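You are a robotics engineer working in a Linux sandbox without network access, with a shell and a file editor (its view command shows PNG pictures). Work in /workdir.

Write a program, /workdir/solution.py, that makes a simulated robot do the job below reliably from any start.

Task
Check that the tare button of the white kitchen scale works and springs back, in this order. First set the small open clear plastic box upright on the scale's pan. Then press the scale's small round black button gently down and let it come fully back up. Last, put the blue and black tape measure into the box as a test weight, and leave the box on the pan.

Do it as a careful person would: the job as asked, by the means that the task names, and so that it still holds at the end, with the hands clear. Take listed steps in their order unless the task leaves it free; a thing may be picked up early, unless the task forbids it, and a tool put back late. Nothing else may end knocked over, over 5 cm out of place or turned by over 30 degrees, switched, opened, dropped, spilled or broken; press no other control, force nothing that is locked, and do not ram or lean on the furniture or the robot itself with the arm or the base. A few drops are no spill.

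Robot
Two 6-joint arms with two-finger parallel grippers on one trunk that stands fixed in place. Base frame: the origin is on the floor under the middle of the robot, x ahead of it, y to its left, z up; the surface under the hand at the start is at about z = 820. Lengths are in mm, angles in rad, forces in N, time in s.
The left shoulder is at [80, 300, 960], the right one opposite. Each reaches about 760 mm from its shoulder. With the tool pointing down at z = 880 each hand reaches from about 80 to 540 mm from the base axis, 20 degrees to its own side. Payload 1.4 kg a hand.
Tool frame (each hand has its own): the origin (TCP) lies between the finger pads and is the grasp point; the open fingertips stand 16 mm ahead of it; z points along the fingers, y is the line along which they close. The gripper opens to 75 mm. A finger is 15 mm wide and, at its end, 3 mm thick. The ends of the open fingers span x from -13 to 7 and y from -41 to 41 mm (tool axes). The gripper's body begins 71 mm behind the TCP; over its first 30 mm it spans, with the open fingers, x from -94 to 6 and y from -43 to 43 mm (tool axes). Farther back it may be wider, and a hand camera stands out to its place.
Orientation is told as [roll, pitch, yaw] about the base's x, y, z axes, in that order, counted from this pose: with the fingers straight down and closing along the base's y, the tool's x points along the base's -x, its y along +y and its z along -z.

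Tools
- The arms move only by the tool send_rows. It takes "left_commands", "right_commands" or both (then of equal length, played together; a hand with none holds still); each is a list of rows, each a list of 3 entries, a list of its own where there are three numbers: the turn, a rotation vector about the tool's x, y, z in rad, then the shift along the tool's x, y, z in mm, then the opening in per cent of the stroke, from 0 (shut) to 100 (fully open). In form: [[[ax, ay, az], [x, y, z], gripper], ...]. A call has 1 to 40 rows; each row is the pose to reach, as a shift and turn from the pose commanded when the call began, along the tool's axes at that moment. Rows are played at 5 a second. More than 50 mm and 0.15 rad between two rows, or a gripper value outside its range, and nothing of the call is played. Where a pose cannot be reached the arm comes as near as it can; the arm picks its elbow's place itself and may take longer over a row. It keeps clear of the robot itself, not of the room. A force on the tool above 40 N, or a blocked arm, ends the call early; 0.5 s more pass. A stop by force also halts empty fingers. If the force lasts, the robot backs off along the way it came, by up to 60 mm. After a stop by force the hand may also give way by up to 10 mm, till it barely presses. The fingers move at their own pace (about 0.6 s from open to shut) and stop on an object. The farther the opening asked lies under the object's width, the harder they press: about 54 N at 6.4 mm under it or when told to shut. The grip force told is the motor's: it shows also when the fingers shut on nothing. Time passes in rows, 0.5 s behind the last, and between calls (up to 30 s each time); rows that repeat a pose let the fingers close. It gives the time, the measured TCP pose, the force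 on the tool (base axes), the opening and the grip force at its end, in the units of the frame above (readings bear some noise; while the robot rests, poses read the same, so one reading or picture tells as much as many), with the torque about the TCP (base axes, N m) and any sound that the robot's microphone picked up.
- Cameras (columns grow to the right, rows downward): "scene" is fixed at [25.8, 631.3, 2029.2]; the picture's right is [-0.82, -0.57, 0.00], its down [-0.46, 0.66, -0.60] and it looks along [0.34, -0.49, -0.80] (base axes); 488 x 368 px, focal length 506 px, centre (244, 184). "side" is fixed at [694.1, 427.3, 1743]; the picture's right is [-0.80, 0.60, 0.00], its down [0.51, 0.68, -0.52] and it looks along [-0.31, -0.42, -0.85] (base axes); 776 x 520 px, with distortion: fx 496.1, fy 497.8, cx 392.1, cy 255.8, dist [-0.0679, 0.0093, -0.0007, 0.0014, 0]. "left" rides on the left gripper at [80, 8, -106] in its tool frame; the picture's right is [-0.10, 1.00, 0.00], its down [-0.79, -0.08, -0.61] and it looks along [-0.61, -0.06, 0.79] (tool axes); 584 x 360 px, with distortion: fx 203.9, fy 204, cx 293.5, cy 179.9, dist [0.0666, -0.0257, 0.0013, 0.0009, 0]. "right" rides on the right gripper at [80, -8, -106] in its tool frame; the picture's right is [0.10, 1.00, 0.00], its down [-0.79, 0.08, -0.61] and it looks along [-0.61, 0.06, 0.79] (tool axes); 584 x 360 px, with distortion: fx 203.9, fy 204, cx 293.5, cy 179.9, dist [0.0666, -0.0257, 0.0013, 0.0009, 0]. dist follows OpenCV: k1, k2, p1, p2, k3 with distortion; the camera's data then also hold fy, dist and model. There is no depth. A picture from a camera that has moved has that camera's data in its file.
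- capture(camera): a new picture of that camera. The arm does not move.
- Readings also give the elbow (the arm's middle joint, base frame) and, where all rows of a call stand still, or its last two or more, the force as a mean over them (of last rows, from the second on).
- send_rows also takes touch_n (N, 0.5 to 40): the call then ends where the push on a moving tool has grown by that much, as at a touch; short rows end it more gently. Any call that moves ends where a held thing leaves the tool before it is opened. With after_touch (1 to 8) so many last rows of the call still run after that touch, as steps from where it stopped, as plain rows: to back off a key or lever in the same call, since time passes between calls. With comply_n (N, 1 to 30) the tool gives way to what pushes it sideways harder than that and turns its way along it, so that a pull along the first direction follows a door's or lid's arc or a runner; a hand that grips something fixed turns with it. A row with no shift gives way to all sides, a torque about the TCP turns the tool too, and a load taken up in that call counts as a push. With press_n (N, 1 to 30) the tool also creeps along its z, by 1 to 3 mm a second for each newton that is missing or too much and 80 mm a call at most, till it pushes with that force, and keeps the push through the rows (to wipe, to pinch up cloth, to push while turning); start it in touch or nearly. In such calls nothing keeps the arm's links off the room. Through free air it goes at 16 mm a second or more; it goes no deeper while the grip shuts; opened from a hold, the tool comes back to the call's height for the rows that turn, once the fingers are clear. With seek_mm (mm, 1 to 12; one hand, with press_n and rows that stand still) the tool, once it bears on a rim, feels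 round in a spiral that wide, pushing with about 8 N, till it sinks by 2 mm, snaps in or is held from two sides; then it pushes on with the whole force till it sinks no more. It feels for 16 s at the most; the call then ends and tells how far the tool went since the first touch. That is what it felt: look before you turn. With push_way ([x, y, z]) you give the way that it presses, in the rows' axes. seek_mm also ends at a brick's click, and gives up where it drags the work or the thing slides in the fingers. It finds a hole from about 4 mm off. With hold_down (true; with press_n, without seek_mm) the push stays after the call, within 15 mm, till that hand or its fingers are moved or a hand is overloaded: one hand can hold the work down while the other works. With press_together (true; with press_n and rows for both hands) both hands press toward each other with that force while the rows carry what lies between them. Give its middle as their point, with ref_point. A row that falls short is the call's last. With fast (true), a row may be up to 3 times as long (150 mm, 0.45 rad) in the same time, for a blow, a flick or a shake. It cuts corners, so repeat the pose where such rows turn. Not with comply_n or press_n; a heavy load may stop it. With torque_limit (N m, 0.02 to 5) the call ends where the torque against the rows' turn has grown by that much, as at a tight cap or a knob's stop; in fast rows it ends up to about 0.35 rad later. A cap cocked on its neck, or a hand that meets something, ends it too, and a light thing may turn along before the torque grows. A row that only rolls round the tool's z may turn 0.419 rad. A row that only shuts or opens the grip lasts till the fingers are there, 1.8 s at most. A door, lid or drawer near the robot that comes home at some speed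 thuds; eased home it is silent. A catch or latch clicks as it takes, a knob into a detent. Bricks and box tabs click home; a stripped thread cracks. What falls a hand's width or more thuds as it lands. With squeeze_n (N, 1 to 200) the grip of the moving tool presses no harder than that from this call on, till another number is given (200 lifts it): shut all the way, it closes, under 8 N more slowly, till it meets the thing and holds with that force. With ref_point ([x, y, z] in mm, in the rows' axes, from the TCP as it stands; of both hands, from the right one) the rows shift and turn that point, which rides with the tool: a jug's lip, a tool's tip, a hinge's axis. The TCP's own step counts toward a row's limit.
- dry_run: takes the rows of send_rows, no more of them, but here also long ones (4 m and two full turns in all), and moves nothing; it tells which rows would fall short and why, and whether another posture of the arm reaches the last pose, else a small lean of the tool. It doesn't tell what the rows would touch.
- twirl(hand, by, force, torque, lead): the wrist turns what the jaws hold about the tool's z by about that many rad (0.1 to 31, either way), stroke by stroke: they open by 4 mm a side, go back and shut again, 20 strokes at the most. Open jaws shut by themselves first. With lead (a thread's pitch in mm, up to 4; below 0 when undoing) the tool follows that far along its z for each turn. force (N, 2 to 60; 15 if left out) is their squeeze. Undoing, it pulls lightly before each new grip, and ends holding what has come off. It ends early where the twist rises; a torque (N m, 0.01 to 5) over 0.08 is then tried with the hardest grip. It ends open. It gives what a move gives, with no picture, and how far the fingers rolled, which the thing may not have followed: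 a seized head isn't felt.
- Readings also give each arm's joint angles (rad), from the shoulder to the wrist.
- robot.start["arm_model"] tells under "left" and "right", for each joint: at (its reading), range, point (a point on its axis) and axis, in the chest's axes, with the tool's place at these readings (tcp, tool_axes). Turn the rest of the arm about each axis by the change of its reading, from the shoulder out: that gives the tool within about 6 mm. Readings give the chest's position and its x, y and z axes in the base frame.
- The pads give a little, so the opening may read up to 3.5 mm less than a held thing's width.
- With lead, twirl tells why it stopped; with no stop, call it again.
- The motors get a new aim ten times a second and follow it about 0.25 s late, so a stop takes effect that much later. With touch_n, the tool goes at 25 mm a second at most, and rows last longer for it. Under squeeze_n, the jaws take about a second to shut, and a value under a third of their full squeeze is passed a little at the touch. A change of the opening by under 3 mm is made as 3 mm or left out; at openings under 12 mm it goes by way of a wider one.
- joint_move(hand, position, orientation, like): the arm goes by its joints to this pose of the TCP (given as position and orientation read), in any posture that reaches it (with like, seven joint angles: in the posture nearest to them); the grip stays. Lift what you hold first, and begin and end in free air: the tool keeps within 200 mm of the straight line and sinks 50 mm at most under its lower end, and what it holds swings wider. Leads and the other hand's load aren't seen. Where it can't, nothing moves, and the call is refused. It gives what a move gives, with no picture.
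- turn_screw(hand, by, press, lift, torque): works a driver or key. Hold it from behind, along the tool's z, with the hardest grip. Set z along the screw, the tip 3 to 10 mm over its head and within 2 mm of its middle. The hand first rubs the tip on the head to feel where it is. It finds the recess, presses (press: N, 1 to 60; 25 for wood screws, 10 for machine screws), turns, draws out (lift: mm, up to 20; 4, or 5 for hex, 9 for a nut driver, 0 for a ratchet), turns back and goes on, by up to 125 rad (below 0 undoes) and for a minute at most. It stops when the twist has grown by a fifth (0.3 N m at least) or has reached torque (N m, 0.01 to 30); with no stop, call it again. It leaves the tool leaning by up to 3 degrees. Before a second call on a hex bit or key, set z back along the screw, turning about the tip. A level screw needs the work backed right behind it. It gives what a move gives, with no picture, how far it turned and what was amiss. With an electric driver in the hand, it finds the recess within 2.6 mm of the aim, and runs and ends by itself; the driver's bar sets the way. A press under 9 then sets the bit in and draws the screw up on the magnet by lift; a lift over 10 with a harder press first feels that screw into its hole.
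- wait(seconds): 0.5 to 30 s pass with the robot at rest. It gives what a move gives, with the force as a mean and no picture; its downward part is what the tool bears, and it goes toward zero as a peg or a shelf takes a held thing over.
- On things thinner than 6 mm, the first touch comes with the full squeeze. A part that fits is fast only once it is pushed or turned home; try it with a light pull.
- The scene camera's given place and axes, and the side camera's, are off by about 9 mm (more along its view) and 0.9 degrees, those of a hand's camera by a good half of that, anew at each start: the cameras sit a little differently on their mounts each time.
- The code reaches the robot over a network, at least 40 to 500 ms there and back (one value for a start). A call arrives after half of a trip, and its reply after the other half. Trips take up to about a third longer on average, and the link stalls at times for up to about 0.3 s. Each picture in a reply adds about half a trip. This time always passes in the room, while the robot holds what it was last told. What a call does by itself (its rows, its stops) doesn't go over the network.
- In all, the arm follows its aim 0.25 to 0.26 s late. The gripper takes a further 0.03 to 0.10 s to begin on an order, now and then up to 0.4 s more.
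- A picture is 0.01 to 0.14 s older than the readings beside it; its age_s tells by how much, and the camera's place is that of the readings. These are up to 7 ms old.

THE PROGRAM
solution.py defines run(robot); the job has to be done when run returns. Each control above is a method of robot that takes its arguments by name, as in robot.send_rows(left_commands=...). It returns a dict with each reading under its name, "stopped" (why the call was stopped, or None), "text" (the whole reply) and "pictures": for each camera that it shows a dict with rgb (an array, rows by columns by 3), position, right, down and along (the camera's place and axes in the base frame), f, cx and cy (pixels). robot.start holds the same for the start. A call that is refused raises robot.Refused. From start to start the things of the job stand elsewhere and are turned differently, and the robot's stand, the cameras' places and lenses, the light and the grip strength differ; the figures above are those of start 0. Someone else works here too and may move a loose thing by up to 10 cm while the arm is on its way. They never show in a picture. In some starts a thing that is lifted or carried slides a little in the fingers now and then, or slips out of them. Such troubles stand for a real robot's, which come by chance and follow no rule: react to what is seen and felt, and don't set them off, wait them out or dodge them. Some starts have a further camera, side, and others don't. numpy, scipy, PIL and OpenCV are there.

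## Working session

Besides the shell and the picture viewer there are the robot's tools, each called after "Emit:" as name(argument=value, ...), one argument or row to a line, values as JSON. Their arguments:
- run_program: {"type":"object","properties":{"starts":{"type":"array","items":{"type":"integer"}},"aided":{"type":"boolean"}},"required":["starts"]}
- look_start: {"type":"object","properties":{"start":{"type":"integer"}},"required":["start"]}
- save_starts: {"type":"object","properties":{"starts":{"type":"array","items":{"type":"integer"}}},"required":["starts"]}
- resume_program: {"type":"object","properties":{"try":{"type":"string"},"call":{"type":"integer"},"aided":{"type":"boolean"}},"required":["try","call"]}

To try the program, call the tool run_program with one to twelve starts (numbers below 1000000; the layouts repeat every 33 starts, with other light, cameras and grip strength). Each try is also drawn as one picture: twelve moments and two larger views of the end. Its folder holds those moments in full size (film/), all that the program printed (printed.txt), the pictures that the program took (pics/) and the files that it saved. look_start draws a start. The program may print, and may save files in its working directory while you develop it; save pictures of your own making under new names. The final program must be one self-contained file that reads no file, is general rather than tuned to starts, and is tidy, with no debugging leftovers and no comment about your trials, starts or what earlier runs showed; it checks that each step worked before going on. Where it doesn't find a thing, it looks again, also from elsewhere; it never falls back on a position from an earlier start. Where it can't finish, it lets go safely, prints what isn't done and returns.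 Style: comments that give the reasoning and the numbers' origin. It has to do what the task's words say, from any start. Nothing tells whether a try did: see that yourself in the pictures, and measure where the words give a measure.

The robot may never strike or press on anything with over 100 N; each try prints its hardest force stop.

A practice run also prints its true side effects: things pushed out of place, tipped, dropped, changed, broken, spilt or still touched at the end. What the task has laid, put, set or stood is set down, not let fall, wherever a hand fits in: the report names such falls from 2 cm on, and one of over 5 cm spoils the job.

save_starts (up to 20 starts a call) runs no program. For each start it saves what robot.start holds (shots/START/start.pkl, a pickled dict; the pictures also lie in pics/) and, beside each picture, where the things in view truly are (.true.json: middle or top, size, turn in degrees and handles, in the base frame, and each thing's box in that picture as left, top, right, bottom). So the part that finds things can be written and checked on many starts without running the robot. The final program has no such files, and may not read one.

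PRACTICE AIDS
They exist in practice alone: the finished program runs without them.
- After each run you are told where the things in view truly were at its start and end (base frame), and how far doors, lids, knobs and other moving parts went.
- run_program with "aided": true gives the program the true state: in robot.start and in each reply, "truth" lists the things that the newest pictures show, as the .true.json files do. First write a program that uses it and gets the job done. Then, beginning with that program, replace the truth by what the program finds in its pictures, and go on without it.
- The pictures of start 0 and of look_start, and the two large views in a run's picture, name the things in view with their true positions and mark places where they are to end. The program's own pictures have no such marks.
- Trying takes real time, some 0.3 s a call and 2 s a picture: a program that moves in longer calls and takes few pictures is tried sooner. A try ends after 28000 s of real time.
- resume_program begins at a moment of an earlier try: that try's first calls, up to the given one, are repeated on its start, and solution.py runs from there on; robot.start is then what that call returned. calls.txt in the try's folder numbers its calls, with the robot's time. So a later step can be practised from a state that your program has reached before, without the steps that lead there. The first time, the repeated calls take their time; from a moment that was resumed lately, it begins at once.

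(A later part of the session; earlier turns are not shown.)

```bash
cd /workdir/dev; ls; wc -l parts/*.py; cat build.sh; cat parts/10_base.py parts/20_shapes.py
```

```text
aided.py
build.sh
cache3.py
calviews.pkl
close.pkl
common.py
e1.py
e2.py
e3.py
e4.py
e5.py
e6.py
f1.py
f2.py
kin.py
log.py
logs.py
m0.png
m1.png
m2.png
m3.png
moved.py
o1
o2
parts
parts_v1
res.pkl
s0.png
s1.png
s2.png
s5.png
sol.py
t1.py
t10.py
t11.py
t12.py
t13.py
t2.py
t3.py
t4.py
t5.py
t6.py
t7.py
t8.py
t9.py
tube.py
v1.py
v2.py
v3.py
v4.py
v5.py
views.pkl
vis0.py
z.png
z2.png
  168 parts/10_base.py
  218 parts/20_shapes.py
  175 parts/30_scale.py
   87 parts/40_things.py
  182 parts/45_seeing.py
  207 parts/50_plans.py
  151 parts/60_rig.py
   55 parts/65_load.py
  316 parts/70_job.py
 1559 total
#!/bin/sh
cd /workdir/dev
cat parts/*.py > sol.py
if [ "$1" != "none" ]; then cp sol.py ../solution.py; for f in "$@"; do cat $f >> ../solution.py; done; fi
import collections
import itertools

import cv2
import numpy as np
from scipy.optimize import least_squares
from scipy.spatial.transform import Rotation

HANDS = ("left", "right")
TABLE = 820.0                      # height of the work top, from the task
STROKE = 75.0                      # opening of a gripper at 100 per cent
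UP = np.array([0.0, 0.0, 1.0])
DOWN = np.diag([-1.0, 1.0, -1.0])  # tool axes at roll = pitch = yaw = 0
deg = np.radians


class Setback(Exception):
    """This attempt at a step has failed; the text says how."""


class GiveUp(Exception):
    """The job cannot be finished; the text says why."""


# ---------------------------------------------------------------- poses
# A pose is a 4 x 4 matrix in mm. Most helpers take whole arrays of them, so
# that thousands of candidates can be judged at once.

def turn(axis, angle):
    """Turn about axis 0, 1 or 2."""
    angle = np.asarray(angle, float)
    i, j = (axis + 1) % 3, (axis + 2) % 3
    T = np.tile(np.eye(4), angle.shape + (1, 1))
    T[..., i, i] = T[..., j, j] = np.cos(angle)
    T[..., j, i] = np.sin(angle)
    T[..., i, j] = -np.sin(angle)
    return T


def shift(x, y, z):
    p = np.stack(np.broadcast_arrays(x, y, z), -1)
    T = np.tile(np.eye(4), p.shape[:-1] + (1, 1))
    T[..., :3, 3] = p
    return T


def pose(R, p):
    T = np.eye(4)
    T[:3, :3], T[:3, 3] = R, p
    return T


def nudge(x):
    """Pose of six numbers: a shift, then a rotation vector."""
    return pose(Rotation.from_rotvec(x[3:]).as_matrix(), x[:3])


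def six(T):
    """Inverse of nudge."""
    return np.concatenate([T[..., :3, 3], Rotation.from_matrix(T[..., :3, :3]).as_rotvec()], -1)


def inv(T):
    return np.linalg.inv(T)


def apply(T, points):
    return points @ np.swapaxes(T[..., :3, :3], -1, -2) + T[..., None, :3, 3]


def placed(x, y, z, yaw):
    return shift(x, y, z) @ turn(2, yaw)


def yaw_of(T):
    return np.arctan2(T[..., 1, 0], T[..., 0, 0])


def lean_of(T):
    """Angle between a pose's z axis and the vertical."""
    return np.arccos(np.clip(T[..., 2, 2], -1, 1))


def apart(A, B):
    return np.linalg.norm(A[..., :3, 3] - B[..., :3, 3], axis=-1)


def wrap(angle, period=2 * np.pi):
    return (angle + period / 2) % period - period / 2


def pointing(tilt, side=0.0):
    """Tool turned from straight down: tips ahead (+x) by tilt, then sideways."""
    return turn(0, side) @ turn(1, -np.asarray(tilt)) @ pose(DOWN, 0)


def grid(*axes):
    """Every combination of the given values, as one flat array for each axis."""
    return [a.ravel() for a in np.meshgrid(*axes, indexing="ij")]


def between(A, B, share):
    """Poses on the straight way from A to B."""
    step = six(inv(A) @ B)
    return np.array([A @ nudge(step * s) for s in share])


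# ---------------------------------------------------------------- arms
# Link lengths and joint ranges are those of robot.start["arm_model"], brought
# to the upright zero posture. The left arm mirrors the right one.

SIDE = {"left": -1, "right": 1}
UPPER_ARM, FOREARM, FOREARM_BEND = 264.0, np.hypot(245, 60), np.arctan2(60, 245)
WRIST_LINK = 74.0
WRIST_TO_TCP = np.array([44.0, 0.0, 166.3])
JOINT_LOW = np.array([-2.58, -1.53, 0.04, -1.53, 0.04, -2.05])
JOINT_HIGH = np.array([3.01, 2.05, 3.05, 1.53, 3.10, 2.05])


def shoulder(hand):
    """Where the arm's upright first axis passes the shoulder's height."""
    return np.array([60.0, -300.0 * SIDE[hand], 960.0])


def chain(hand, q):
    """Frames of shoulder, elbow, forearm's end, wrist and tool at joint angles q."""
    s = SIDE[hand]
    top = shift(*shoulder(hand)) @ turn(2, s * q[..., 0]) @ shift(20.0, 0, 0)
    elbow = top @ turn(1, q[..., 1]) @ shift(0, 0, UPPER_ARM)
    fore = elbow @ turn(1, q[..., 2]) @ shift(-60.0, 0, 245.0)
    wrist = fore @ turn(1, q[..., 3]) @ shift(0, 0, WRIST_LINK)
    tool = wrist @ turn(0, s * (q[..., 4] - np.pi / 2)) @ turn(2, s * q[..., 5]) @ shift(*WRIST_TO_TCP)
    return top, elbow, fore, wrist, tool


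def forward(hand, q):
    return chain(hand, q)[-1]


def inverse(hand, T):
    """Joint angles (elbow up) for tool poses. Beyond reach the elbow comes out straight."""
    s = SIDE[hand]
    wrist = T[..., :3, 3] - T[..., :3, :3] @ WRIST_TO_TCP - shoulder(hand)
    swing = np.arctan2(wrist[..., 1], wrist[..., 0])
    M = turn(2, -swing) @ T
    pitch = np.arctan2(M[..., 0, 2], M[..., 2, 2]) % (2 * np.pi)
    out = np.hypot(wrist[..., 0], wrist[..., 1]) - 20 - WRIST_LINK * np.sin(pitch)
    up = wrist[..., 2] - WRIST_LINK * np.cos(pitch)
    bend = np.arccos(np.clip((out ** 2 + up ** 2 - UPPER_ARM ** 2 - FOREARM ** 2)
                             / (2 * UPPER_ARM * FOREARM), -1, 1))
    q2 = np.arctan2(out, up) - np.arctan2(FOREARM * np.sin(bend), UPPER_ARM + FOREARM * np.cos(bend))
    q3 = bend + FOREARM_BEND
    return np.stack([s * swing, q2, q3, pitch - q2 - q3,
                     np.pi / 2 - s * np.arcsin(np.clip(M[..., 1, 2], -1, 1)),
                     s * np.arctan2(M[..., 1, 0], M[..., 1, 1])], -1)


def joint_room(q):
    """Least angle left to a joint's end or to a stretched elbow; below 0 is out of reach."""
    room = np.minimum(q - JOINT_LOW, JOINT_HIGH - q).min(-1)
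    return np.minimum(room, q[..., 2] - FOREARM_BEND - 0.2)


def read_pose(reply, hand):
    R = Rotation.from_euler("xyz", reply[hand + "_orientation"]).as_matrix() @ DOWN
    return pose(R, reply[hand + "_position"])


# ---------------------------------------------------------------- shapes
# Each thing has its own frame, with the origin under its middle on the surface
# that it stands on and x along its long side.

def outline(a, b, radius, step):
    """Points and outward normals round a rounded rectangle of half sides a and b."""
    points, normals = [], []
    for k, corner in enumerate([(1, 1), (-1, 1), (-1, -1), (1, -1)]):
        count = int(radius * np.pi / 2 / step + 0.5)
        for share in (np.arange(count) + 0.5) / max(count, 1):
            n = np.array([np.cos((k + share) * np.pi / 2), np.sin((k + share) * np.pi / 2)])
            points.append(np.multiply(corner, [a - radius, b - radius]) + radius * n)
            normals.append(n)
        n = np.array([(0, 1), (-1, 0), (0, -1), (1, 0)][k], float)
        half = (a, b)[k % 2] - radius
        count = int(2 * half / step + 0.5)
        for share in (np.arange(count) + 0.5) / max(count, 1):
            points.append(n * [a, b] + np.array([-n[1], n[0]]) * half * (2 * share - 1))
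            normals.append(n)
    return np.array(points), np.array(normals)


def ring(a, b, radius, z, step, middle=(0, 0)):
    """A level outline as rows of point and outward normal."""
    points, normals = outline(a, b, radius, step)
    return np.c_[points + middle, np.full(len(points), z), normals, np.zeros(len(points))]


def tubes(centres, along, radius, out, span):
    """Short pieces of a rounded edge, once for each side that can stand out in a picture.

    The surface is there within the angle span of the direction out.
    """
    out = out / np.linalg.norm(out, axis=-1, keepdims=True)
    columns = [*np.transpose(centres), *np.transpose(along), radius, *np.transpose(out), np.cos(span)]
    rows = np.column_stack(np.broadcast_arrays(*columns))
    return np.vstack([rows, rows * [1, 1, 1, -1, -1, -1, 1, 1, 1, 1, 1]])


def block(xs, ys, zs):
    return np.array(list(itertools.product(xs, ys, zs)), float)


# A finger is a wedge: its edge on the camera's side is straight, the other
# slants by 42 degrees. Rows: tool z, from x, to x, thickness. The end is as
# the task gives it; the rest is measured from the hand cameras' pictures.
FINGER = [(16, -6, 7, 3), (8, -13, 7, 5), (0, -20, 7, 8), (-10, -29, 7, 12), (-20, -38, 7, 15),
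          (-31, -48, 7, 19), (-42, -58, 7, 22), (-60, -90, 8, 23), (-71, -90, 8, 23)]
BODY = block((-94, -60, -25, 8), (-45, 0, 45), (-58, -101))
WRIST = block((-76, -12), (-32, 32), (-101, -150, -200))
STALK = np.vstack([block((15, 45), (-10, 10), (-105, -120)), block((70, 102), (-22, 22), (-98, -130))])


def finger(sign, opening):
    return np.array([(x, sign * (opening / 2 + y), z) for z, x0, x1, thick in FINGER
                     for x in (x0, (x0 + x1) / 2, x1) for y in (0, thick)], float)


def hand_points(opening):
    return np.vstack([finger(1, opening), finger(-1, opening), BODY, WRIST, STALK])


def arm_parts(hand, q, opening):
    """The arm as convex clouds in the base frame; the first three are what its own camera sees."""
    frames = chain(hand, q)
    parts = [apply(frames[-1], p) for p in (finger(1, opening), finger(-1, opening), BODY, WRIST, STALK)]
    # The links are some 80 mm thick; the wrist's motor stands out 110 mm ahead.
    link = np.vstack([45 * np.eye(3), -45 * np.eye(3), block((-26, 26), (-26, 26), (-26, 26))])
    parts += [np.vstack([apply(a, link), apply(b, link)]) for a, b in zip(frames[:3], frames[1:4])]
    return parts + [apply(frames[3], block((-110, 0), (-35, 35), (-45, 35)))]


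# ---------------------------------------------------------------- pictures

class View:
    """A picture with its camera's pose T (x right, y down, z along the view)."""

    def __init__(self, name, picture):
        self.name = name
        self.rgb = np.asarray(picture["rgb"])
        self.grey = cv2.cvtColor(self.rgb, cv2.COLOR_RGB2GRAY).astype(np.float32)
        axes = np.array([picture["right"], picture["down"], picture["along"]], float).T
        self.given = self.T = pose(Rotation.from_matrix(axes).as_matrix(), picture["position"])
        self.focal = (picture["f"], picture.get("fy") or picture["f"])
        self.centre = (picture["cx"], picture["cy"])
        self.dist = np.zeros(5) if picture.get("dist") is None else np.array(picture["dist"], float)
        self.free = np.ones_like(self.grey)
        self.joints = self.opening = None
        self.cache = {}

    def pixels(self, local):
        """Pixels of points given in the camera's frame; those behind it land far outside."""
        z = np.maximum(local[..., 2], 1e-3)
        x, y = local[..., 0] / z, local[..., 1] / z
        k1, k2, p1, p2, k3 = self.dist
        r2 = np.minimum(x * x + y * y, 3.5)  # beyond the picture's corner the polynomial folds back
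        radial = 1 + r2 * (k1 + r2 * (k2 + r2 * k3))
        u = x * radial + 2 * p1 * x * y + p2 * (r2 + 2 * np.minimum(x * x, r2))
        v = y * radial + 2 * p2 * x * y + p1 * (r2 + 2 * np.minimum(y * y, r2))
        return np.clip(np.stack([u, v], -1) * self.focal + self.centre, -5000, 5000)

    def project(self, points):
        return self.pixels(apply(inv(self.T), points))

    def cover(self, parts, margin):
        """Mask of the convex clouds' outlines, grown by margin pixels."""
        mask = np.zeros(self.grey.shape, np.uint8)
        for part in parts:
            local = apply(inv(self.T), part)
            local = local[local[:, 2] > 15]
            if len(local) > 2:
                cv2.fillConvexPoly(mask, cv2.convexHull(self.pixels(local).round().astype(np.int32)), 1)
        return cv2.dilate(mask, cv2.getStructuringElement(cv2.MORPH_ELLIPSE, (2 * margin + 1,) * 2))

    def hide(self, parts, margin):
        """Marks what the clouds cover, and the picture's border, as telling nothing."""
        self.free = 1 - self.cover(parts, margin).astype(np.float32)
        self.free[:2] = self.free[-2:] = self.free[:, :2] = self.free[:, -2:] = 0
        self.cache.clear()

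    def slope(self, blur):
        """Gradient of the grey picture per pixel, and 0 where the robot is in the way."""
        if blur not in self.cache:
            soft = cv2.GaussianBlur(self.grey, (0, 0), blur)
            self.cache[blur] = np.dstack([cv2.Sobel(soft, -1, *d) / 8 * self.free for d in ((1, 0), (0, 1))])
        return self.cache[blur]

    def edges(self, to_camera, model):
        """Pixels and outward unit normals in the picture of a ring model's rows."""
        points, out = model[:, :3], model[:, 3:6]
        at = self.pixels(apply(to_camera, points))
        along = self.pixels(apply(to_camera, points + np.cross(UP, out))) - at
        normal = along[..., ::-1] * [1, -1] / (np.linalg.norm(along, axis=-1, keepdims=True) + 1e-9)
        outward = self.pixels(apply(to_camera, points + out)) - at
        return at, normal * np.sign((outward * normal).sum(-1, keepdims=True))

    def contour(self, T, model):
        """Pixels, outward normals and weights of the outline of a tube model at poses T."""
        to_camera = inv(self.T) @ T
        centre, along, radius, out, least = np.split(model, [3, 6, 7, 10], axis=1)
        across = np.cross(along, centre - inv(to_camera)[..., None, :3, 3])
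        size = np.linalg.norm(across, axis=-1, keepdims=True) + 1e-9
        across /= size
        near = radius * np.linalg.norm(along, axis=-1, keepdims=True) / size  # radius over distance
        points = centre + across * radius / np.sqrt(np.maximum(1 - near ** 2, 0.3))
        at = self.pixels(apply(to_camera, points))
        run = 10 * (self.pixels(apply(to_camera, points + along / 10)) - at)
        length = np.linalg.norm(run, axis=-1) + 1e-9
        weight = np.clip(1 + 10 * ((across * out).sum(-1) - least[:, 0]), 0, 1) * np.sqrt(np.minimum(length, 30))
        return at, run[..., ::-1] * [1, -1] / length[..., None], weight / (weight.sum(-1, keepdims=True) + 1e-9)


def sample(image, at):
    """Interpolated values at pixels of any shape; 0 outside the picture."""
    flat = at.reshape(-1, 2).astype(np.float32)
    rows = np.zeros((-(-len(flat) // 512) * 512, 2), np.float32)  # OpenCV wants a map with short sides
    rows[:len(flat)] = flat
    values = cv2.remap(image, rows.reshape(-1, 512, 2), None, cv2.INTER_LINEAR, borderValue=0)
    return values.reshape((-1,) + image.shape[2:])[:len(flat)].reshape(at.shape[:-1] + image.shape[2:])


def sweep(views, model, respond, area, step, yaws, base=TABLE):
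    """The best standing poses of a ring model within area (x0, x1, y0, y1).

    respond(view, pixels, normals) tells how well an edge of the model's kind is
    seen there. It is worked out once for each height and direction on a level
    grid, so that every pose costs only a sum of shifted copies.
    """
    pad = int(np.linalg.norm(model[:, :2], axis=1).max() / step) + 2
    xs = np.arange(area[0] - pad * step, area[1] + pad * step, step)
    ys = np.arange(area[2] - pad * step, area[3] + pad * step, step)
    X, Y = np.meshgrid(xs, ys, indexing="ij")
    ways = 24
    layers = {z: np.zeros((ways,) + X.shape, np.float32) for z in set(model[:, 2])}
    for view, (z, layer) in itertools.product(views, layers.items()):
        points = np.dstack([X, Y, np.full_like(X, base + z)])
        at = view.project(points)
        du, dv = (view.project(points + d) - at for d in np.eye(3)[:2])
        for k in range(ways):
            along = dv * np.cos(2 * np.pi * k / ways) - du * np.sin(2 * np.pi * k / ways)
            normal = along[..., ::-1] * [-1, 1] / (np.linalg.norm(along, axis=-1, keepdims=True) + 1e-9)
            layer[k] += cv2.dilate(respond(view, at, normal).astype(np.float32), np.ones((2, 2)))
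    nx, ny = len(xs) - 2 * pad, len(ys) - 2 * pad
    score = np.zeros((len(yaws), nx, ny), np.float32)
    for total, yaw in zip(score, yaws):
        cells = np.ceil(apply(turn(2, yaw), model[:, :3])[:, :2] / step).astype(int) + pad
        way = np.round((np.arctan2(model[:, 4], model[:, 3]) + yaw) * ways / 2 / np.pi).astype(int) % ways
        for (i, j), k, z in zip(cells, way, model[:, 2]):
            total += layers[z][k, i:i + nx, j:j + ny]
    best, found = score.max(0), []
    for _ in range(5):
        i, j = np.unravel_index(best.argmax(), best.shape)
        found.append(placed(xs[i + pad], ys[j + pad], base, yaws[score[:, i, j].argmax()]))
        best[max(i - 4, 0):i + 5, max(j - 4, 0):j + 5] = -np.inf
    return found


def climb(score, T, spread, rounds=10, tries=160):
    """The best pose near T, which is thought to be off by about spread in its six numbers.

    Each round draws its tries like the best eighth of the round before, so the
    search follows the narrow valleys that a single picture leaves.
    """
    rng = np.random.default_rng(0)
    spread = np.array(spread, float)
    share = np.log((tries // 8 + 0.5) / np.arange(1, tries // 8 + 1))
    share /= share.sum()
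    mean, best, scatter = np.zeros(6), np.zeros(6), 1.4 * np.eye(6)
    for _ in range(rounds):
        x = np.vstack([mean, best, rng.multivariate_normal(mean, scatter, tries)])
        moves = shift(*(x * spread)[:, :3].T)
        moves[:, :3, :3] = Rotation.from_rotvec((x * spread)[:, 3:]).as_matrix()
        elite = x[np.argsort(0.01 * (x ** 2 * (spread > 0)).sum(1) - score(T @ moves))[:len(share)]]
        scatter = 0.8 * ((elite - mean).T * share) @ (elite - mean) + 0.1 * scatter
        mean, best = share @ elite, elite[0]
    return T @ nudge(best * spread)
```

```bash
cd /workdir/dev; cat parts/30_scale.py
```

```text
# ---------------------------------------------------------------- the scale
# Measured from level views of the scale: a white top of 220 x 170 with a
# bevelled edge, the display and the 18 mm button at its near (-x) end, and the
# pan, 140 x 146, behind them.

SCALE_HALF = (110.0, 85.0, 21.0)
PAN = np.array([18.0, 0.0, 18.0])
BUTTON = np.array([-86.0, -55.0, 21.0])  # middle of its top
DISPLAY = np.array([-86.0, 0.0, 18.0])
SCALE_RIM = ring(*SCALE_HALF, 16.8, 6)
BUTTON_RIM = ring(8.7, 8.7, 8.7, 19.7, 4, BUTTON[:2])
DISPLAY_RIM = ring(12, 30, 0, DISPLAY[2], 5, DISPLAY[:2])
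WORK_AREA = (330, 830, -600, 600)  # what the hands can get at on the top


def scale_edges(eye):
    """Edges of the scale seen from eye; their normals point to the brighter side."""
    top, button = SCALE_RIM.copy(), BUTTON_RIM.copy()
    # On the sides that face the camera, the outline is the foot of the white
    # side band, and the foot of the button.
    for rim, foot in ((top, 13.5), (button, 18.0)):
        rim[((eye - rim[:, :3]) * rim[:, 3:]).sum(1) > 0, 2] = foot
    top[:, 3:] *= -1
    return np.vstack([top, button, DISPLAY_RIM])


def brighter(view, at, normal, blur=1.5):
    """How clearly the picture gets brighter along the normal, up to 1."""
    slope = sample(view.slope(blur), at)
    across = (slope * normal).sum(-1)
    along = np.abs((slope * normal[..., ::-1] * [1, -1]).sum(-1))
    return np.clip((across - along) / 4, -0.3, 1)


def fit_to_scale(view, camera, window=8):
    """Fits the camera's pose in the scale's frame to the scale's edges, from a guess.

    Gives the pose, its covariance and the share of all edge points that agree,
    or None if the scale is not there.
    """
    soft, guess = cv2.GaussianBlur(view.grey, (0, 0), 0.7), camera
    for reach in [w for w in (12, 8, 5, 3, 2, 2) if w <= window]:
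        model = scale_edges(camera[:3, 3])
        at, normal = view.edges(inv(camera), model)
        offsets = np.arange(-reach - 0.5, reach + 0.6, 0.25)
        line = at[:, None] + offsets[:, None] * normal[:, None]
        profile = sample(soft, line)
        rise = (profile[:, 4:] - profile[:, :-4]) * (sample(view.free, line[:, 2:-2]) > 0.99)
        peak = rise.argmax(1)
        ok = (rise.max(1) > 3) & (peak > 0) & (peak < rise.shape[1] - 1) & (sample(view.free, at) > 0.99)
        if ok.sum() < 40:
            return None
        seen, normal, points = (at + offsets[2:-2][peak, None] * normal)[ok], normal[ok], model[ok, :3]

        def misfit(x):
            now = camera @ nudge(x)
            return np.r_[((view.pixels(apply(inv(now), points)) - seen) * normal).sum(1),
                         six(inv(guess) @ now) / [40, 40, 40, 0.1, 0.1, 0.1]]

        result = least_squares(misfit, np.zeros(6), loss="cauchy", f_scale=max(0.4, reach / 4),
                               x_scale=[1, 1, 1, 0.003, 0.003, 0.003], max_nfev=12)
        camera = camera @ nudge(result.x)
    agree = np.zeros(len(model), bool)
    agree[ok] = np.abs(result.fun[:-6]) < 0.8
    visible = sample(view.free, at) > 0.99
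    marks = np.arange(len(model)) >= len(SCALE_RIM)
    # Any white oblong has the outline; button and display tell that it is the scale, and which way round.
    if agree.sum() < 0.7 * visible.sum() or agree[marks].sum() < max(10, 0.4 * visible[marks].sum()):
        return None
    return camera, np.linalg.inv(result.jac.T @ result.jac) * 0.3 ** 2, agree.mean()


def best_fit(fits):
    return max((f for f in fits if f), key=lambda f: f[2], default=None)


def search_scale(view, area=WORK_AREA):
    """The fit of a camera to the scale, wherever that stands."""
    model = scale_edges(np.array([0, 0, 1000]))[::2]
    model[:, 2] = 17
    guesses = sweep([view], model, brighter, area, 4, deg(np.arange(0, 360, 5)))
    return best_fit(fit_to_scale(view, inv(S) @ view.T, 5) for S in guesses[:3])


def match_scale(view, scale, doubt):
    """The fit of a camera to the scale, when the camera's direction may be off by doubt."""
    camera = inv(scale) @ view.T
    steps = np.linspace(-doubt, doubt, 2 * int(doubt / deg(0.6)) + 1)
    a, b, c = grid(steps, steps, np.array([-0.5, 0, 0.5]) * doubt)
    cameras = camera @ turn(0, a) @ turn(1, b) @ turn(2, c)
    score = brighter(view, *view.edges(inv(cameras), scale_edges(camera[:3, 3])[::2]), blur=2.5).sum(1)
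    fits = []
    for _ in range(3):
        k = score.argmax()
        fits.append(fit_to_scale(view, cameras[k], 12))
        score[np.hypot(a - a[k], b - b[k]) < deg(1.5)] = -np.inf
    return best_fit(fits)


def standing_scale(view, fit):
    """The scale's pose on the top by one fit, which tells its direction better than its distance."""
    seen, eye = view.T @ inv(fit[0]), view.T[:3, 3]
    ray = seen[:3, 3] - eye
    return placed(*(eye + ray * (TABLE - eye[2]) / ray[2]), yaw_of(seen))


def shows_zero(view, camera):
    """Whether the display has one digit only: "0 g" is 30 mm wide, and each further digit adds 11."""
    across = np.arange(-27, 27, 0.5)
    strip = block(DISPLAY[0] + np.arange(-3, 4), across, DISPLAY[2:]).reshape(7, -1, 3)
    grey = sample(view.grey, view.pixels(apply(inv(camera), strip))).min(0)
    ink = across[grey < (grey.min() + np.percentile(grey, 80)) / 2]
    return len(ink) > 0 and 22 < np.ptp(ink) < 36


# ---------------------------------------------------------------- calibration
# The hands truly lie some degrees from where they are read. One offset for each
# joint and a shift of the hand's camera on its mount explain that to about a
# millimetre, so these are fitted to pictures of the scale, whose shape is known.

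JOINT_DOUBT = deg([1.2, 1.5, 1.5, 2.0, 2.5, 3.0])
HAND_CAMERA_DOUBT = np.array([5, 5, 9, *deg([0.4] * 3)])    # the task's figures
FIXED_CAMERA_DOUBT = np.array([9, 9, 15, *deg([0.8] * 3)])
PLAY = np.array([1.2, 1.2, 1.2, *deg([0.25] * 3)])          # backlash: differs from pose to pose


class Calibration:
    def __init__(self, nominal):
        """nominal: each camera's given pose, in its tool's frame if it rides on a hand."""
        self.nominal = nominal
        self.error = {name: np.zeros(12 if name in HANDS else 6) for name in nominal}
        self.scales = []  # one pose for each place at which the scale has stood
        self.fits = []

    def offsets(self, hand):
        return self.error[hand][6:]

    def mount(self, name):
        return self.nominal[name] @ nudge(self.error[name][:6])

    def camera(self, view):
        if view.name not in HANDS:
            return self.mount(view.name)
        return forward(view.name, view.joints + self.offsets(view.name)) @ self.mount(view.name)

    def views(self, name):
        return [view for view, *_ in self.fits if view.name == name]

    def add(self, view, fit, moved=False):
        camera, covariance, _ = fit
        if view.name in HANDS:
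            covariance = covariance + np.diag(PLAY ** 2)
        if moved or not self.scales:
            self.scales.append(view.T @ inv(camera))
        self.fits.append((view, len(self.scales) - 1, inv(camera), inv(np.linalg.cholesky(covariance))))
        self.solve()

    def solve(self):
        names = list(self.error)
        doubt = np.concatenate([np.r_[HAND_CAMERA_DOUBT, JOINT_DOUBT] if n in HANDS else FIXED_CAMERA_DOUBT
                                for n in names])
        cuts = np.cumsum([len(self.error[n]) for n in names])[:-1]

        def misfit(x):
            errors, places = x[:len(doubt)], x[len(doubt):].reshape(-1, 3)
            self.error = dict(zip(names, np.split(errors * doubt, cuts)))
            self.scales = [placed(a, b, TABLE, yaw / 100) for a, b, yaw in places]
            return np.concatenate([weight @ six(back @ inv(self.scales[k]) @ self.camera(view))
                                   for view, k, back, weight in self.fits] + [errors])

        start = np.concatenate([np.concatenate(list(self.error.values())) / doubt]
                               + [[*S[:2, 3], 100 * yaw_of(S)] for S in self.scales])
        misfit(least_squares(misfit, start, loss="soft_l1", f_scale=2.5, max_nfev=25).x)
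```

```bash
cd /workdir/dev; cat parts/40_things.py parts/45_seeing.py
```

```text
# ---------------------------------------------------------------- box and tape measure
# Measured from level views. The box is 162 x 90 x 61 over its rim and tapers to
# a floor of 136 x 68. The tape measure is a D, 69 long and 67 high, and 35
# thick over the blue disc on each face.

BOX_HEIGHT = 61.0
BOX_FLOOR = 4.0
BOX_TOP, BOX_FOOT = np.array([78.5, 42.5, 20.0]), np.array([68.0, 34.0, 14.0])  # half sides, corner radius
TAPE_RADIUS, TAPE_HALF = 34.0, 17.5
TAPE_HUB = np.array([0.0, 0.0, 33.0])


def box_wall(z):
    """Half sides and corner radius of the wall at a height."""
    share = np.clip(np.asarray(z) / BOX_HEIGHT, 0, 1)
    return [foot + (top - foot) * share for foot, top in zip(BOX_FOOT, BOX_TOP)]


def tape_profile(count):
    angles = np.linspace(0, np.pi, count)
    arc = np.c_[np.cos(angles), np.sin(angles)] * TAPE_RADIUS + TAPE_HUB[::2]
    return np.vstack([arc, block((-TAPE_RADIUS, TAPE_RADIUS), (0, 16), [0])[:, :2]])


POINTS = {"box": np.vstack([ring(*box_wall(z), z, 15)[:, :3] for z in (0, 20, 40, BOX_HEIGHT)]),
          "tape": np.array([(x, y, z) for x, z in tape_profile(9) for y in (-TAPE_HALF, TAPE_HALF)]),
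          "scale": np.vstack([ring(*SCALE_HALF, z, 30)[:, :3] for z in (0, PAN[2])])}
MIDDLE = {"box": np.array([0, 0, BOX_HEIGHT / 2]), "tape": TAPE_HUB, "scale": PAN * [0, 0, 1]}


def middle(thing, T):
    return apply(T, MIDDLE[thing][None])[..., 0, :]


def rounded(x, y, a, b, radius):
    """Signed distance to a rounded rectangle."""
    dx, dy = np.abs(x) - a + radius, np.abs(y) - b + radius
    return np.hypot(np.maximum(dx, 0), np.maximum(dy, 0)) + np.minimum(np.maximum(dx, dy), 0) - radius


def gap(thing, T, points):
    """Signed distance from points to a thing at pose T."""
    x, y, z = np.moveaxis(apply(inv(T), points), -1, 0)
    if thing == "scale":
        beside, beyond = rounded(x, y, *SCALE_HALF), z - PAN[2]
    elif thing == "box":
        beside, beyond = np.abs(rounded(x, y, *box_wall(z))) - 2, z - BOX_HEIGHT
    else:
        beside, beyond = np.maximum(np.hypot(x, np.maximum(z - TAPE_HUB[2], 0)) - TAPE_RADIUS, -z), np.abs(y) - TAPE_HALF
    return np.hypot(np.maximum(beside, 0), np.maximum(beyond, 0)) + np.minimum(np.maximum(beside, beyond), 0)


def clearance(points, things):
    """Least distance from each cloud of points to the table and the things."""
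    gaps = [gap(thing, T, points) for thing, T in things.items()]
    return np.min(gaps + [points[..., 2] - TABLE], axis=0).min(-1)


def resting(thing, T, height):
    """The poses T, raised or lowered until the thing touches a level surface."""
    return shift(0, 0, height - apply(T, POINTS[thing])[..., 2].min(-1)) @ T


def ground(points, things):
    """Height of what a thing would rest on at these points: the table, the scale or the box's floor."""
    x, y, _ = np.moveaxis(apply(inv(things["scale"]), points), -1, 0)
    height = np.where(rounded(x, y, *SCALE_HALF) < 0, TABLE + PAN[2], TABLE)
    if "box" in things:
        x, y, _ = np.moveaxis(apply(inv(things["box"]), points), -1, 0)
        height = np.where(rounded(x, y, *BOX_TOP) < 0, things["box"][2, 3] + BOX_FLOOR, height)
    return height


def landed(thing, T, things):
    """How a thing that is lowered at pose T comes to rest: level, or leaning on the scale's edge."""
    a, b = grid(*[deg(np.arange(-18, 19, 3))] * 2)
    at = shift(*middle(thing, T))
    poses = at @ turn(0, a) @ turn(1, b) @ inv(at) @ T
    points = apply(poses, POINTS[thing])
    rise = (ground(points, others(things, thing)) - points[..., 2]).max(-1)
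    return shift(0, 0, rise.min()) @ poses[rise.argmin()]


def others(things, thing):
    return {name: T for name, T in things.items() if name != thing}


# ---------------------------------------------------------------- finding them
# Both are matched by their outlines. The clear box is brighter than the top and
# darker than the scale, so only the direction of its faint edges counts. The
# tape measure, black or blue, is darker in red than what lies behind it.

def box_outline():
    """The rim's bead, 5.6 thick, the rounded edge of the floor, and the walls' four corners."""
    rim, foot = ring(*BOX_TOP, BOX_HEIGHT - 2.8, 10), ring(*BOX_FOOT - 3, 3.5, 10)
    parts = [tubes(rim[:, :3], 10 * np.cross(UP, rim[:, 3:]), 2.8, rim[:, 3:], np.pi),
             tubes(foot[:, :3], 10 * np.cross(UP, foot[:, 3:]), 3.5, foot[:, 3:] - UP, deg(50))]
    z = np.linspace(7, 50, 6)
    a, b, radius = box_wall(z)
    for x, y in itertools.product((-1, 1), repeat=2):
        axis = np.c_[x * (a - radius), y * (b - radius), z]
        parts.append(tubes(axis, axis[1] - axis[0], radius + 0.5, np.array([x, y, -0.2]), deg(45)))
    return np.vstack(parts)


def tape_outline():
    """The edges of both faces, rounded by 5 mm, the round top, and the foot's two ends."""
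    radius, across, rows = TAPE_RADIUS - 4.5, np.array([0.0, 1.0, 0.0]), []
    for corner, side in ((radius, 1), (0.1, -1)):  # round above the hub, square below it
        edge = ring(radius, radius, corner, 0, 7)[:, [0, 2, 1, 3, 5, 4]]
        rows.append(edge[side * edge[:, 2] > 0])
    points, normals = np.split(np.vstack(rows), 2, axis=1)
    # The case is thinner at the foot's corners, away from the discs.
    half = TAPE_HALF - 5 - 0.2 * (np.linalg.norm(points, axis=1, keepdims=True) - radius)
    steps = (-10, -3.5, 3.5, 10)
    parts = [tubes(block([0], steps, TAPE_HUB[2:]), 7 * across, radius + 5, UP, deg(90))]
    for s in (-1, 1):
        parts += [tubes(TAPE_HUB + points + s * half * across, 7 * np.cross(across, normals), 5, normals + s * across, deg(45)),
                  tubes(block([s * radius], steps, [5]), 7 * across, 5, np.array([s, 0, -1]), deg(45))]
    return np.vstack(parts)


def lined_up(view, at, normal):
    """From about -1 to 1: whether the edges at these pixels lie square to the normals."""
    if "lines" not in view.cache:
        u, v = np.moveaxis(view.slope(1.3), -1, 0)
        tensor = cv2.GaussianBlur(np.dstack([u * u - v * v, 2 * u * v, u * u + v * v]), (0, 0), 1.0)
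        grain = 3 * np.percentile(tensor[..., 2][view.free > 0], 30) + 0.05
        view.cache["lines"] = tensor[..., :2] * (view.free / (strength(tensor[..., 2]) + grain))[..., None]
    lines, u, v = sample(view.cache["lines"], at), normal[..., 0], normal[..., 1]
    return lines[..., 0] * (u * u - v * v) + lines[..., 1] * 2 * u * v


def dark_inside(view, at, normal):
    """From about -1 to 1: whether red rises along the normals, by some per cent a pixel or more."""
    if "red" not in view.cache:
        red = cv2.GaussianBlur(np.log(view.rgb[..., 0] + np.float32(15)), (0, 0), 2.0)
        slope = np.dstack([cv2.Sobel(red, -1, *d) / 8 * view.free for d in ((1, 0), (0, 1))])
        view.cache["red"] = slope / np.sqrt(strength((slope ** 2).sum(-1)) + 0.02 ** 2)[..., None]
    across = (sample(view.cache["red"], at) * normal).sum(-1)
    return across * np.abs(across)


def strength(energy):
    """What an edge is measured against: mostly itself, but its surroundings too, so that its crest stands out."""
    return 0.7 * energy + 0.3 * cv2.GaussianBlur(energy, (0, 0), 4.0)


LOOKS = {"box": (box_outline(), lined_up), "tape": (tape_outline(), dark_inside)}
CHANCE = 0.25                       # the match that clutter reaches now and then
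SURE = {"box": 0.48, "tape": 0.6}   # between that and the things' own match


def agreement(thing, views, T):
    """The mean match of the outline at poses T, up to 1; drawn toward chance where little of it is in view."""
    model, respond = LOOKS[thing]
    match = shown = 0
    for view in views:
        at, normal, weight = view.contour(T, model)
        match += (respond(view, at, normal) * weight).sum(-1)
        shown += (sample(view.free, at) * weight).sum(-1)
    return (match + 0.4 * CHANCE) / (shown + 0.4)


def refine(thing, views, T, spread, pivot=None):
    """The best pose near T. spread is that of the six numbers of the pivot, by default level at the thing's middle."""
    pivot = shift(*middle(thing, T)) if pivot is None else pivot
    rest = inv(pivot) @ T
    return climb(lambda P: agreement(thing, views, P @ rest), pivot, spread) @ rest


BOX_RINGS = np.vstack([ring(*BOX_TOP + 1.5, BOX_HEIGHT - 2.5, 7), ring(*BOX_FOOT + 1.5, 2, 11)])


def box_guesses(views, area, things):
    def respond(view, at, normal):
        return lined_up(view, at, normal) - 0.4 * sample(view.free, at)

    return [T for base in (TABLE, TABLE + PAN[2])
            for T in sweep(views, BOX_RINGS, respond, area, 4, deg(np.arange(0, 180, 5)), base)[:3]]


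def tape_colours(view):
    """For each pixel: dark in red, blue, and in view."""
    if "colours" not in view.cache:
        rgb = cv2.GaussianBlur(view.rgb.astype(np.float32), (0, 0), 0.8)
        # The top around the scale gives the picture's brightness and colour cast.
        at = view.project(block(np.arange(460, 760, 10), np.arange(-450, 450, 10), [TABLE]))
        top = sample(rgb, at)[sample(view.free, at) > 0.99]
        red, _, blue = np.moveaxis(rgb / (np.median(top if len(top) > 20 else rgb.reshape(-1, 3), axis=0) + 1), -1, 0)
        tint = np.clip(((blue - red) / (blue + red + 0.15) - 0.08) / 0.15, 0, 1)
        dark = np.maximum(np.clip((0.85 - red) / 0.25, 0, 1), tint)
        view.cache["colours"] = np.dstack([dark, tint, np.ones_like(dark)]) * view.free[..., None]
    return view.cache["colours"]


LYING = turn(0, np.pi / 2) @ shift(*-TAPE_HUB)
TAPE_STANCES = resting("tape", np.concatenate([turn(2, deg(np.arange(0, 180, 15))),
                                               turn(2, deg(np.arange(0, 360, 30))) @ LYING]), 0)


def tape_guesses(views, area, things):
    """The best stance, standing and lying, at places that are dark, with some blue, and light all round."""
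    x, y = grid(np.arange(area[0], area[1], 5.0), np.arange(area[2], area[3], 5.0))
    base = ground(np.c_[x, y, 0 * x], others(things, "tape"))
    circle = ring(1, 1, 1, 0, 0.75)[:, :3]
    rank = shown = 0
    for view in views:
        hubs = apply(inv(view.T), np.c_[x, y, base + 26])
        core, round_it = (sample(tape_colours(view), view.pixels(hubs[:, None] + radius * circle)) for radius in (15, 55))
        rank = rank + (core[..., 0].mean(1) + 0.3 * core[..., 1].max(1) - 0.8 * core[..., 1].mean(1) ** 2
                       - round_it[..., 0].sum(1) / (round_it[..., 2].sum(1) + 0.1)) * core[..., 2].mean(1)
        shown = shown + core[..., 2].mean(1)
    rank = rank / (shown + 0.5)
    found = []
    for _ in range(4):
        k = rank.argmax()
        near = np.hypot(x - x[k], y - y[k])
        for stances in np.split(TAPE_STANCES, 2):
            poses = (shift(x[near < 18], y[near < 18], base[near < 18])[:, None] @ stances).reshape(-1, 4, 4)
            found.append(poses[agreement("tape", views, poses).argmax()])
        rank[near < 30] = -np.inf
    return found


GUESSES = {"box": box_guesses, "tape": tape_guesses}


def locate(thing, views, area, things):
    """Poses of a thing that rests within area (x0, x1, y0, y1), the best match first."""
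    guesses = [landed(thing, T, things) for T in GUESSES[thing](views, area, things)]
    found = []
    for T in sorted(guesses, key=lambda T: -agreement(thing, views, T))[:4]:
        level = abs(T[2, :3]).max() > 0.9999
        found.append(refine(thing, views, T, [5, 5, 0, 0, 0, 0.1] if level else [7, 7, 4, 0.07, 0.07, 0.1]))
    return sorted(found, key=lambda T: -agreement(thing, views, T))


def recognised(thing, views, T):
    """Whether two close pictures show the thing at pose T."""
    if thing == "tape":  # other dark things are all black or all blue
        inside = [tape_colours(view)[view.cover([apply(T, POINTS[thing])], 0) > 0] for view in views]
        _, blue, shown = np.vstack(inside).sum(0)
        if not 0.01 * shown < blue < 0.7 * shown:
            return False
    return agreement(thing, views, T) > SURE[thing]


def shifted(thing, views, T):
    """Whether the thing matches clearly better somewhere within 110 mm than at pose T."""
    spread = [4, 4, 2.5, 0.012, 0.012, 0.05]  # what the calibration leaves
    x, y = grid(*[np.arange(-104.0, 105, 4)] * 2)
    x, y = (a[np.abs(np.hypot(x, y) - 65) < 45] for a in (x, y))
    poses = shift(x, y, 0) @ T
    rank = agreement(thing, views, poses)
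    here = refine(thing, views, T, spread)
    for _ in range(3):
        k = rank.argmax()
        there = refine(thing, views, poses[k], spread)
        if apart(there, here) > 15 and agreement(thing, views, there) > agreement(thing, views, here) + 0.05:
            return True
        rank[np.hypot(x - x[k], y - y[k]) < 15] = -np.inf
    return agreement(thing, views, here) < CHANCE + 0.05


def around(T, reach):
    return T[0, 3] - reach, T[0, 3] + reach, T[1, 3] - reach, T[1, 3] + reach
```

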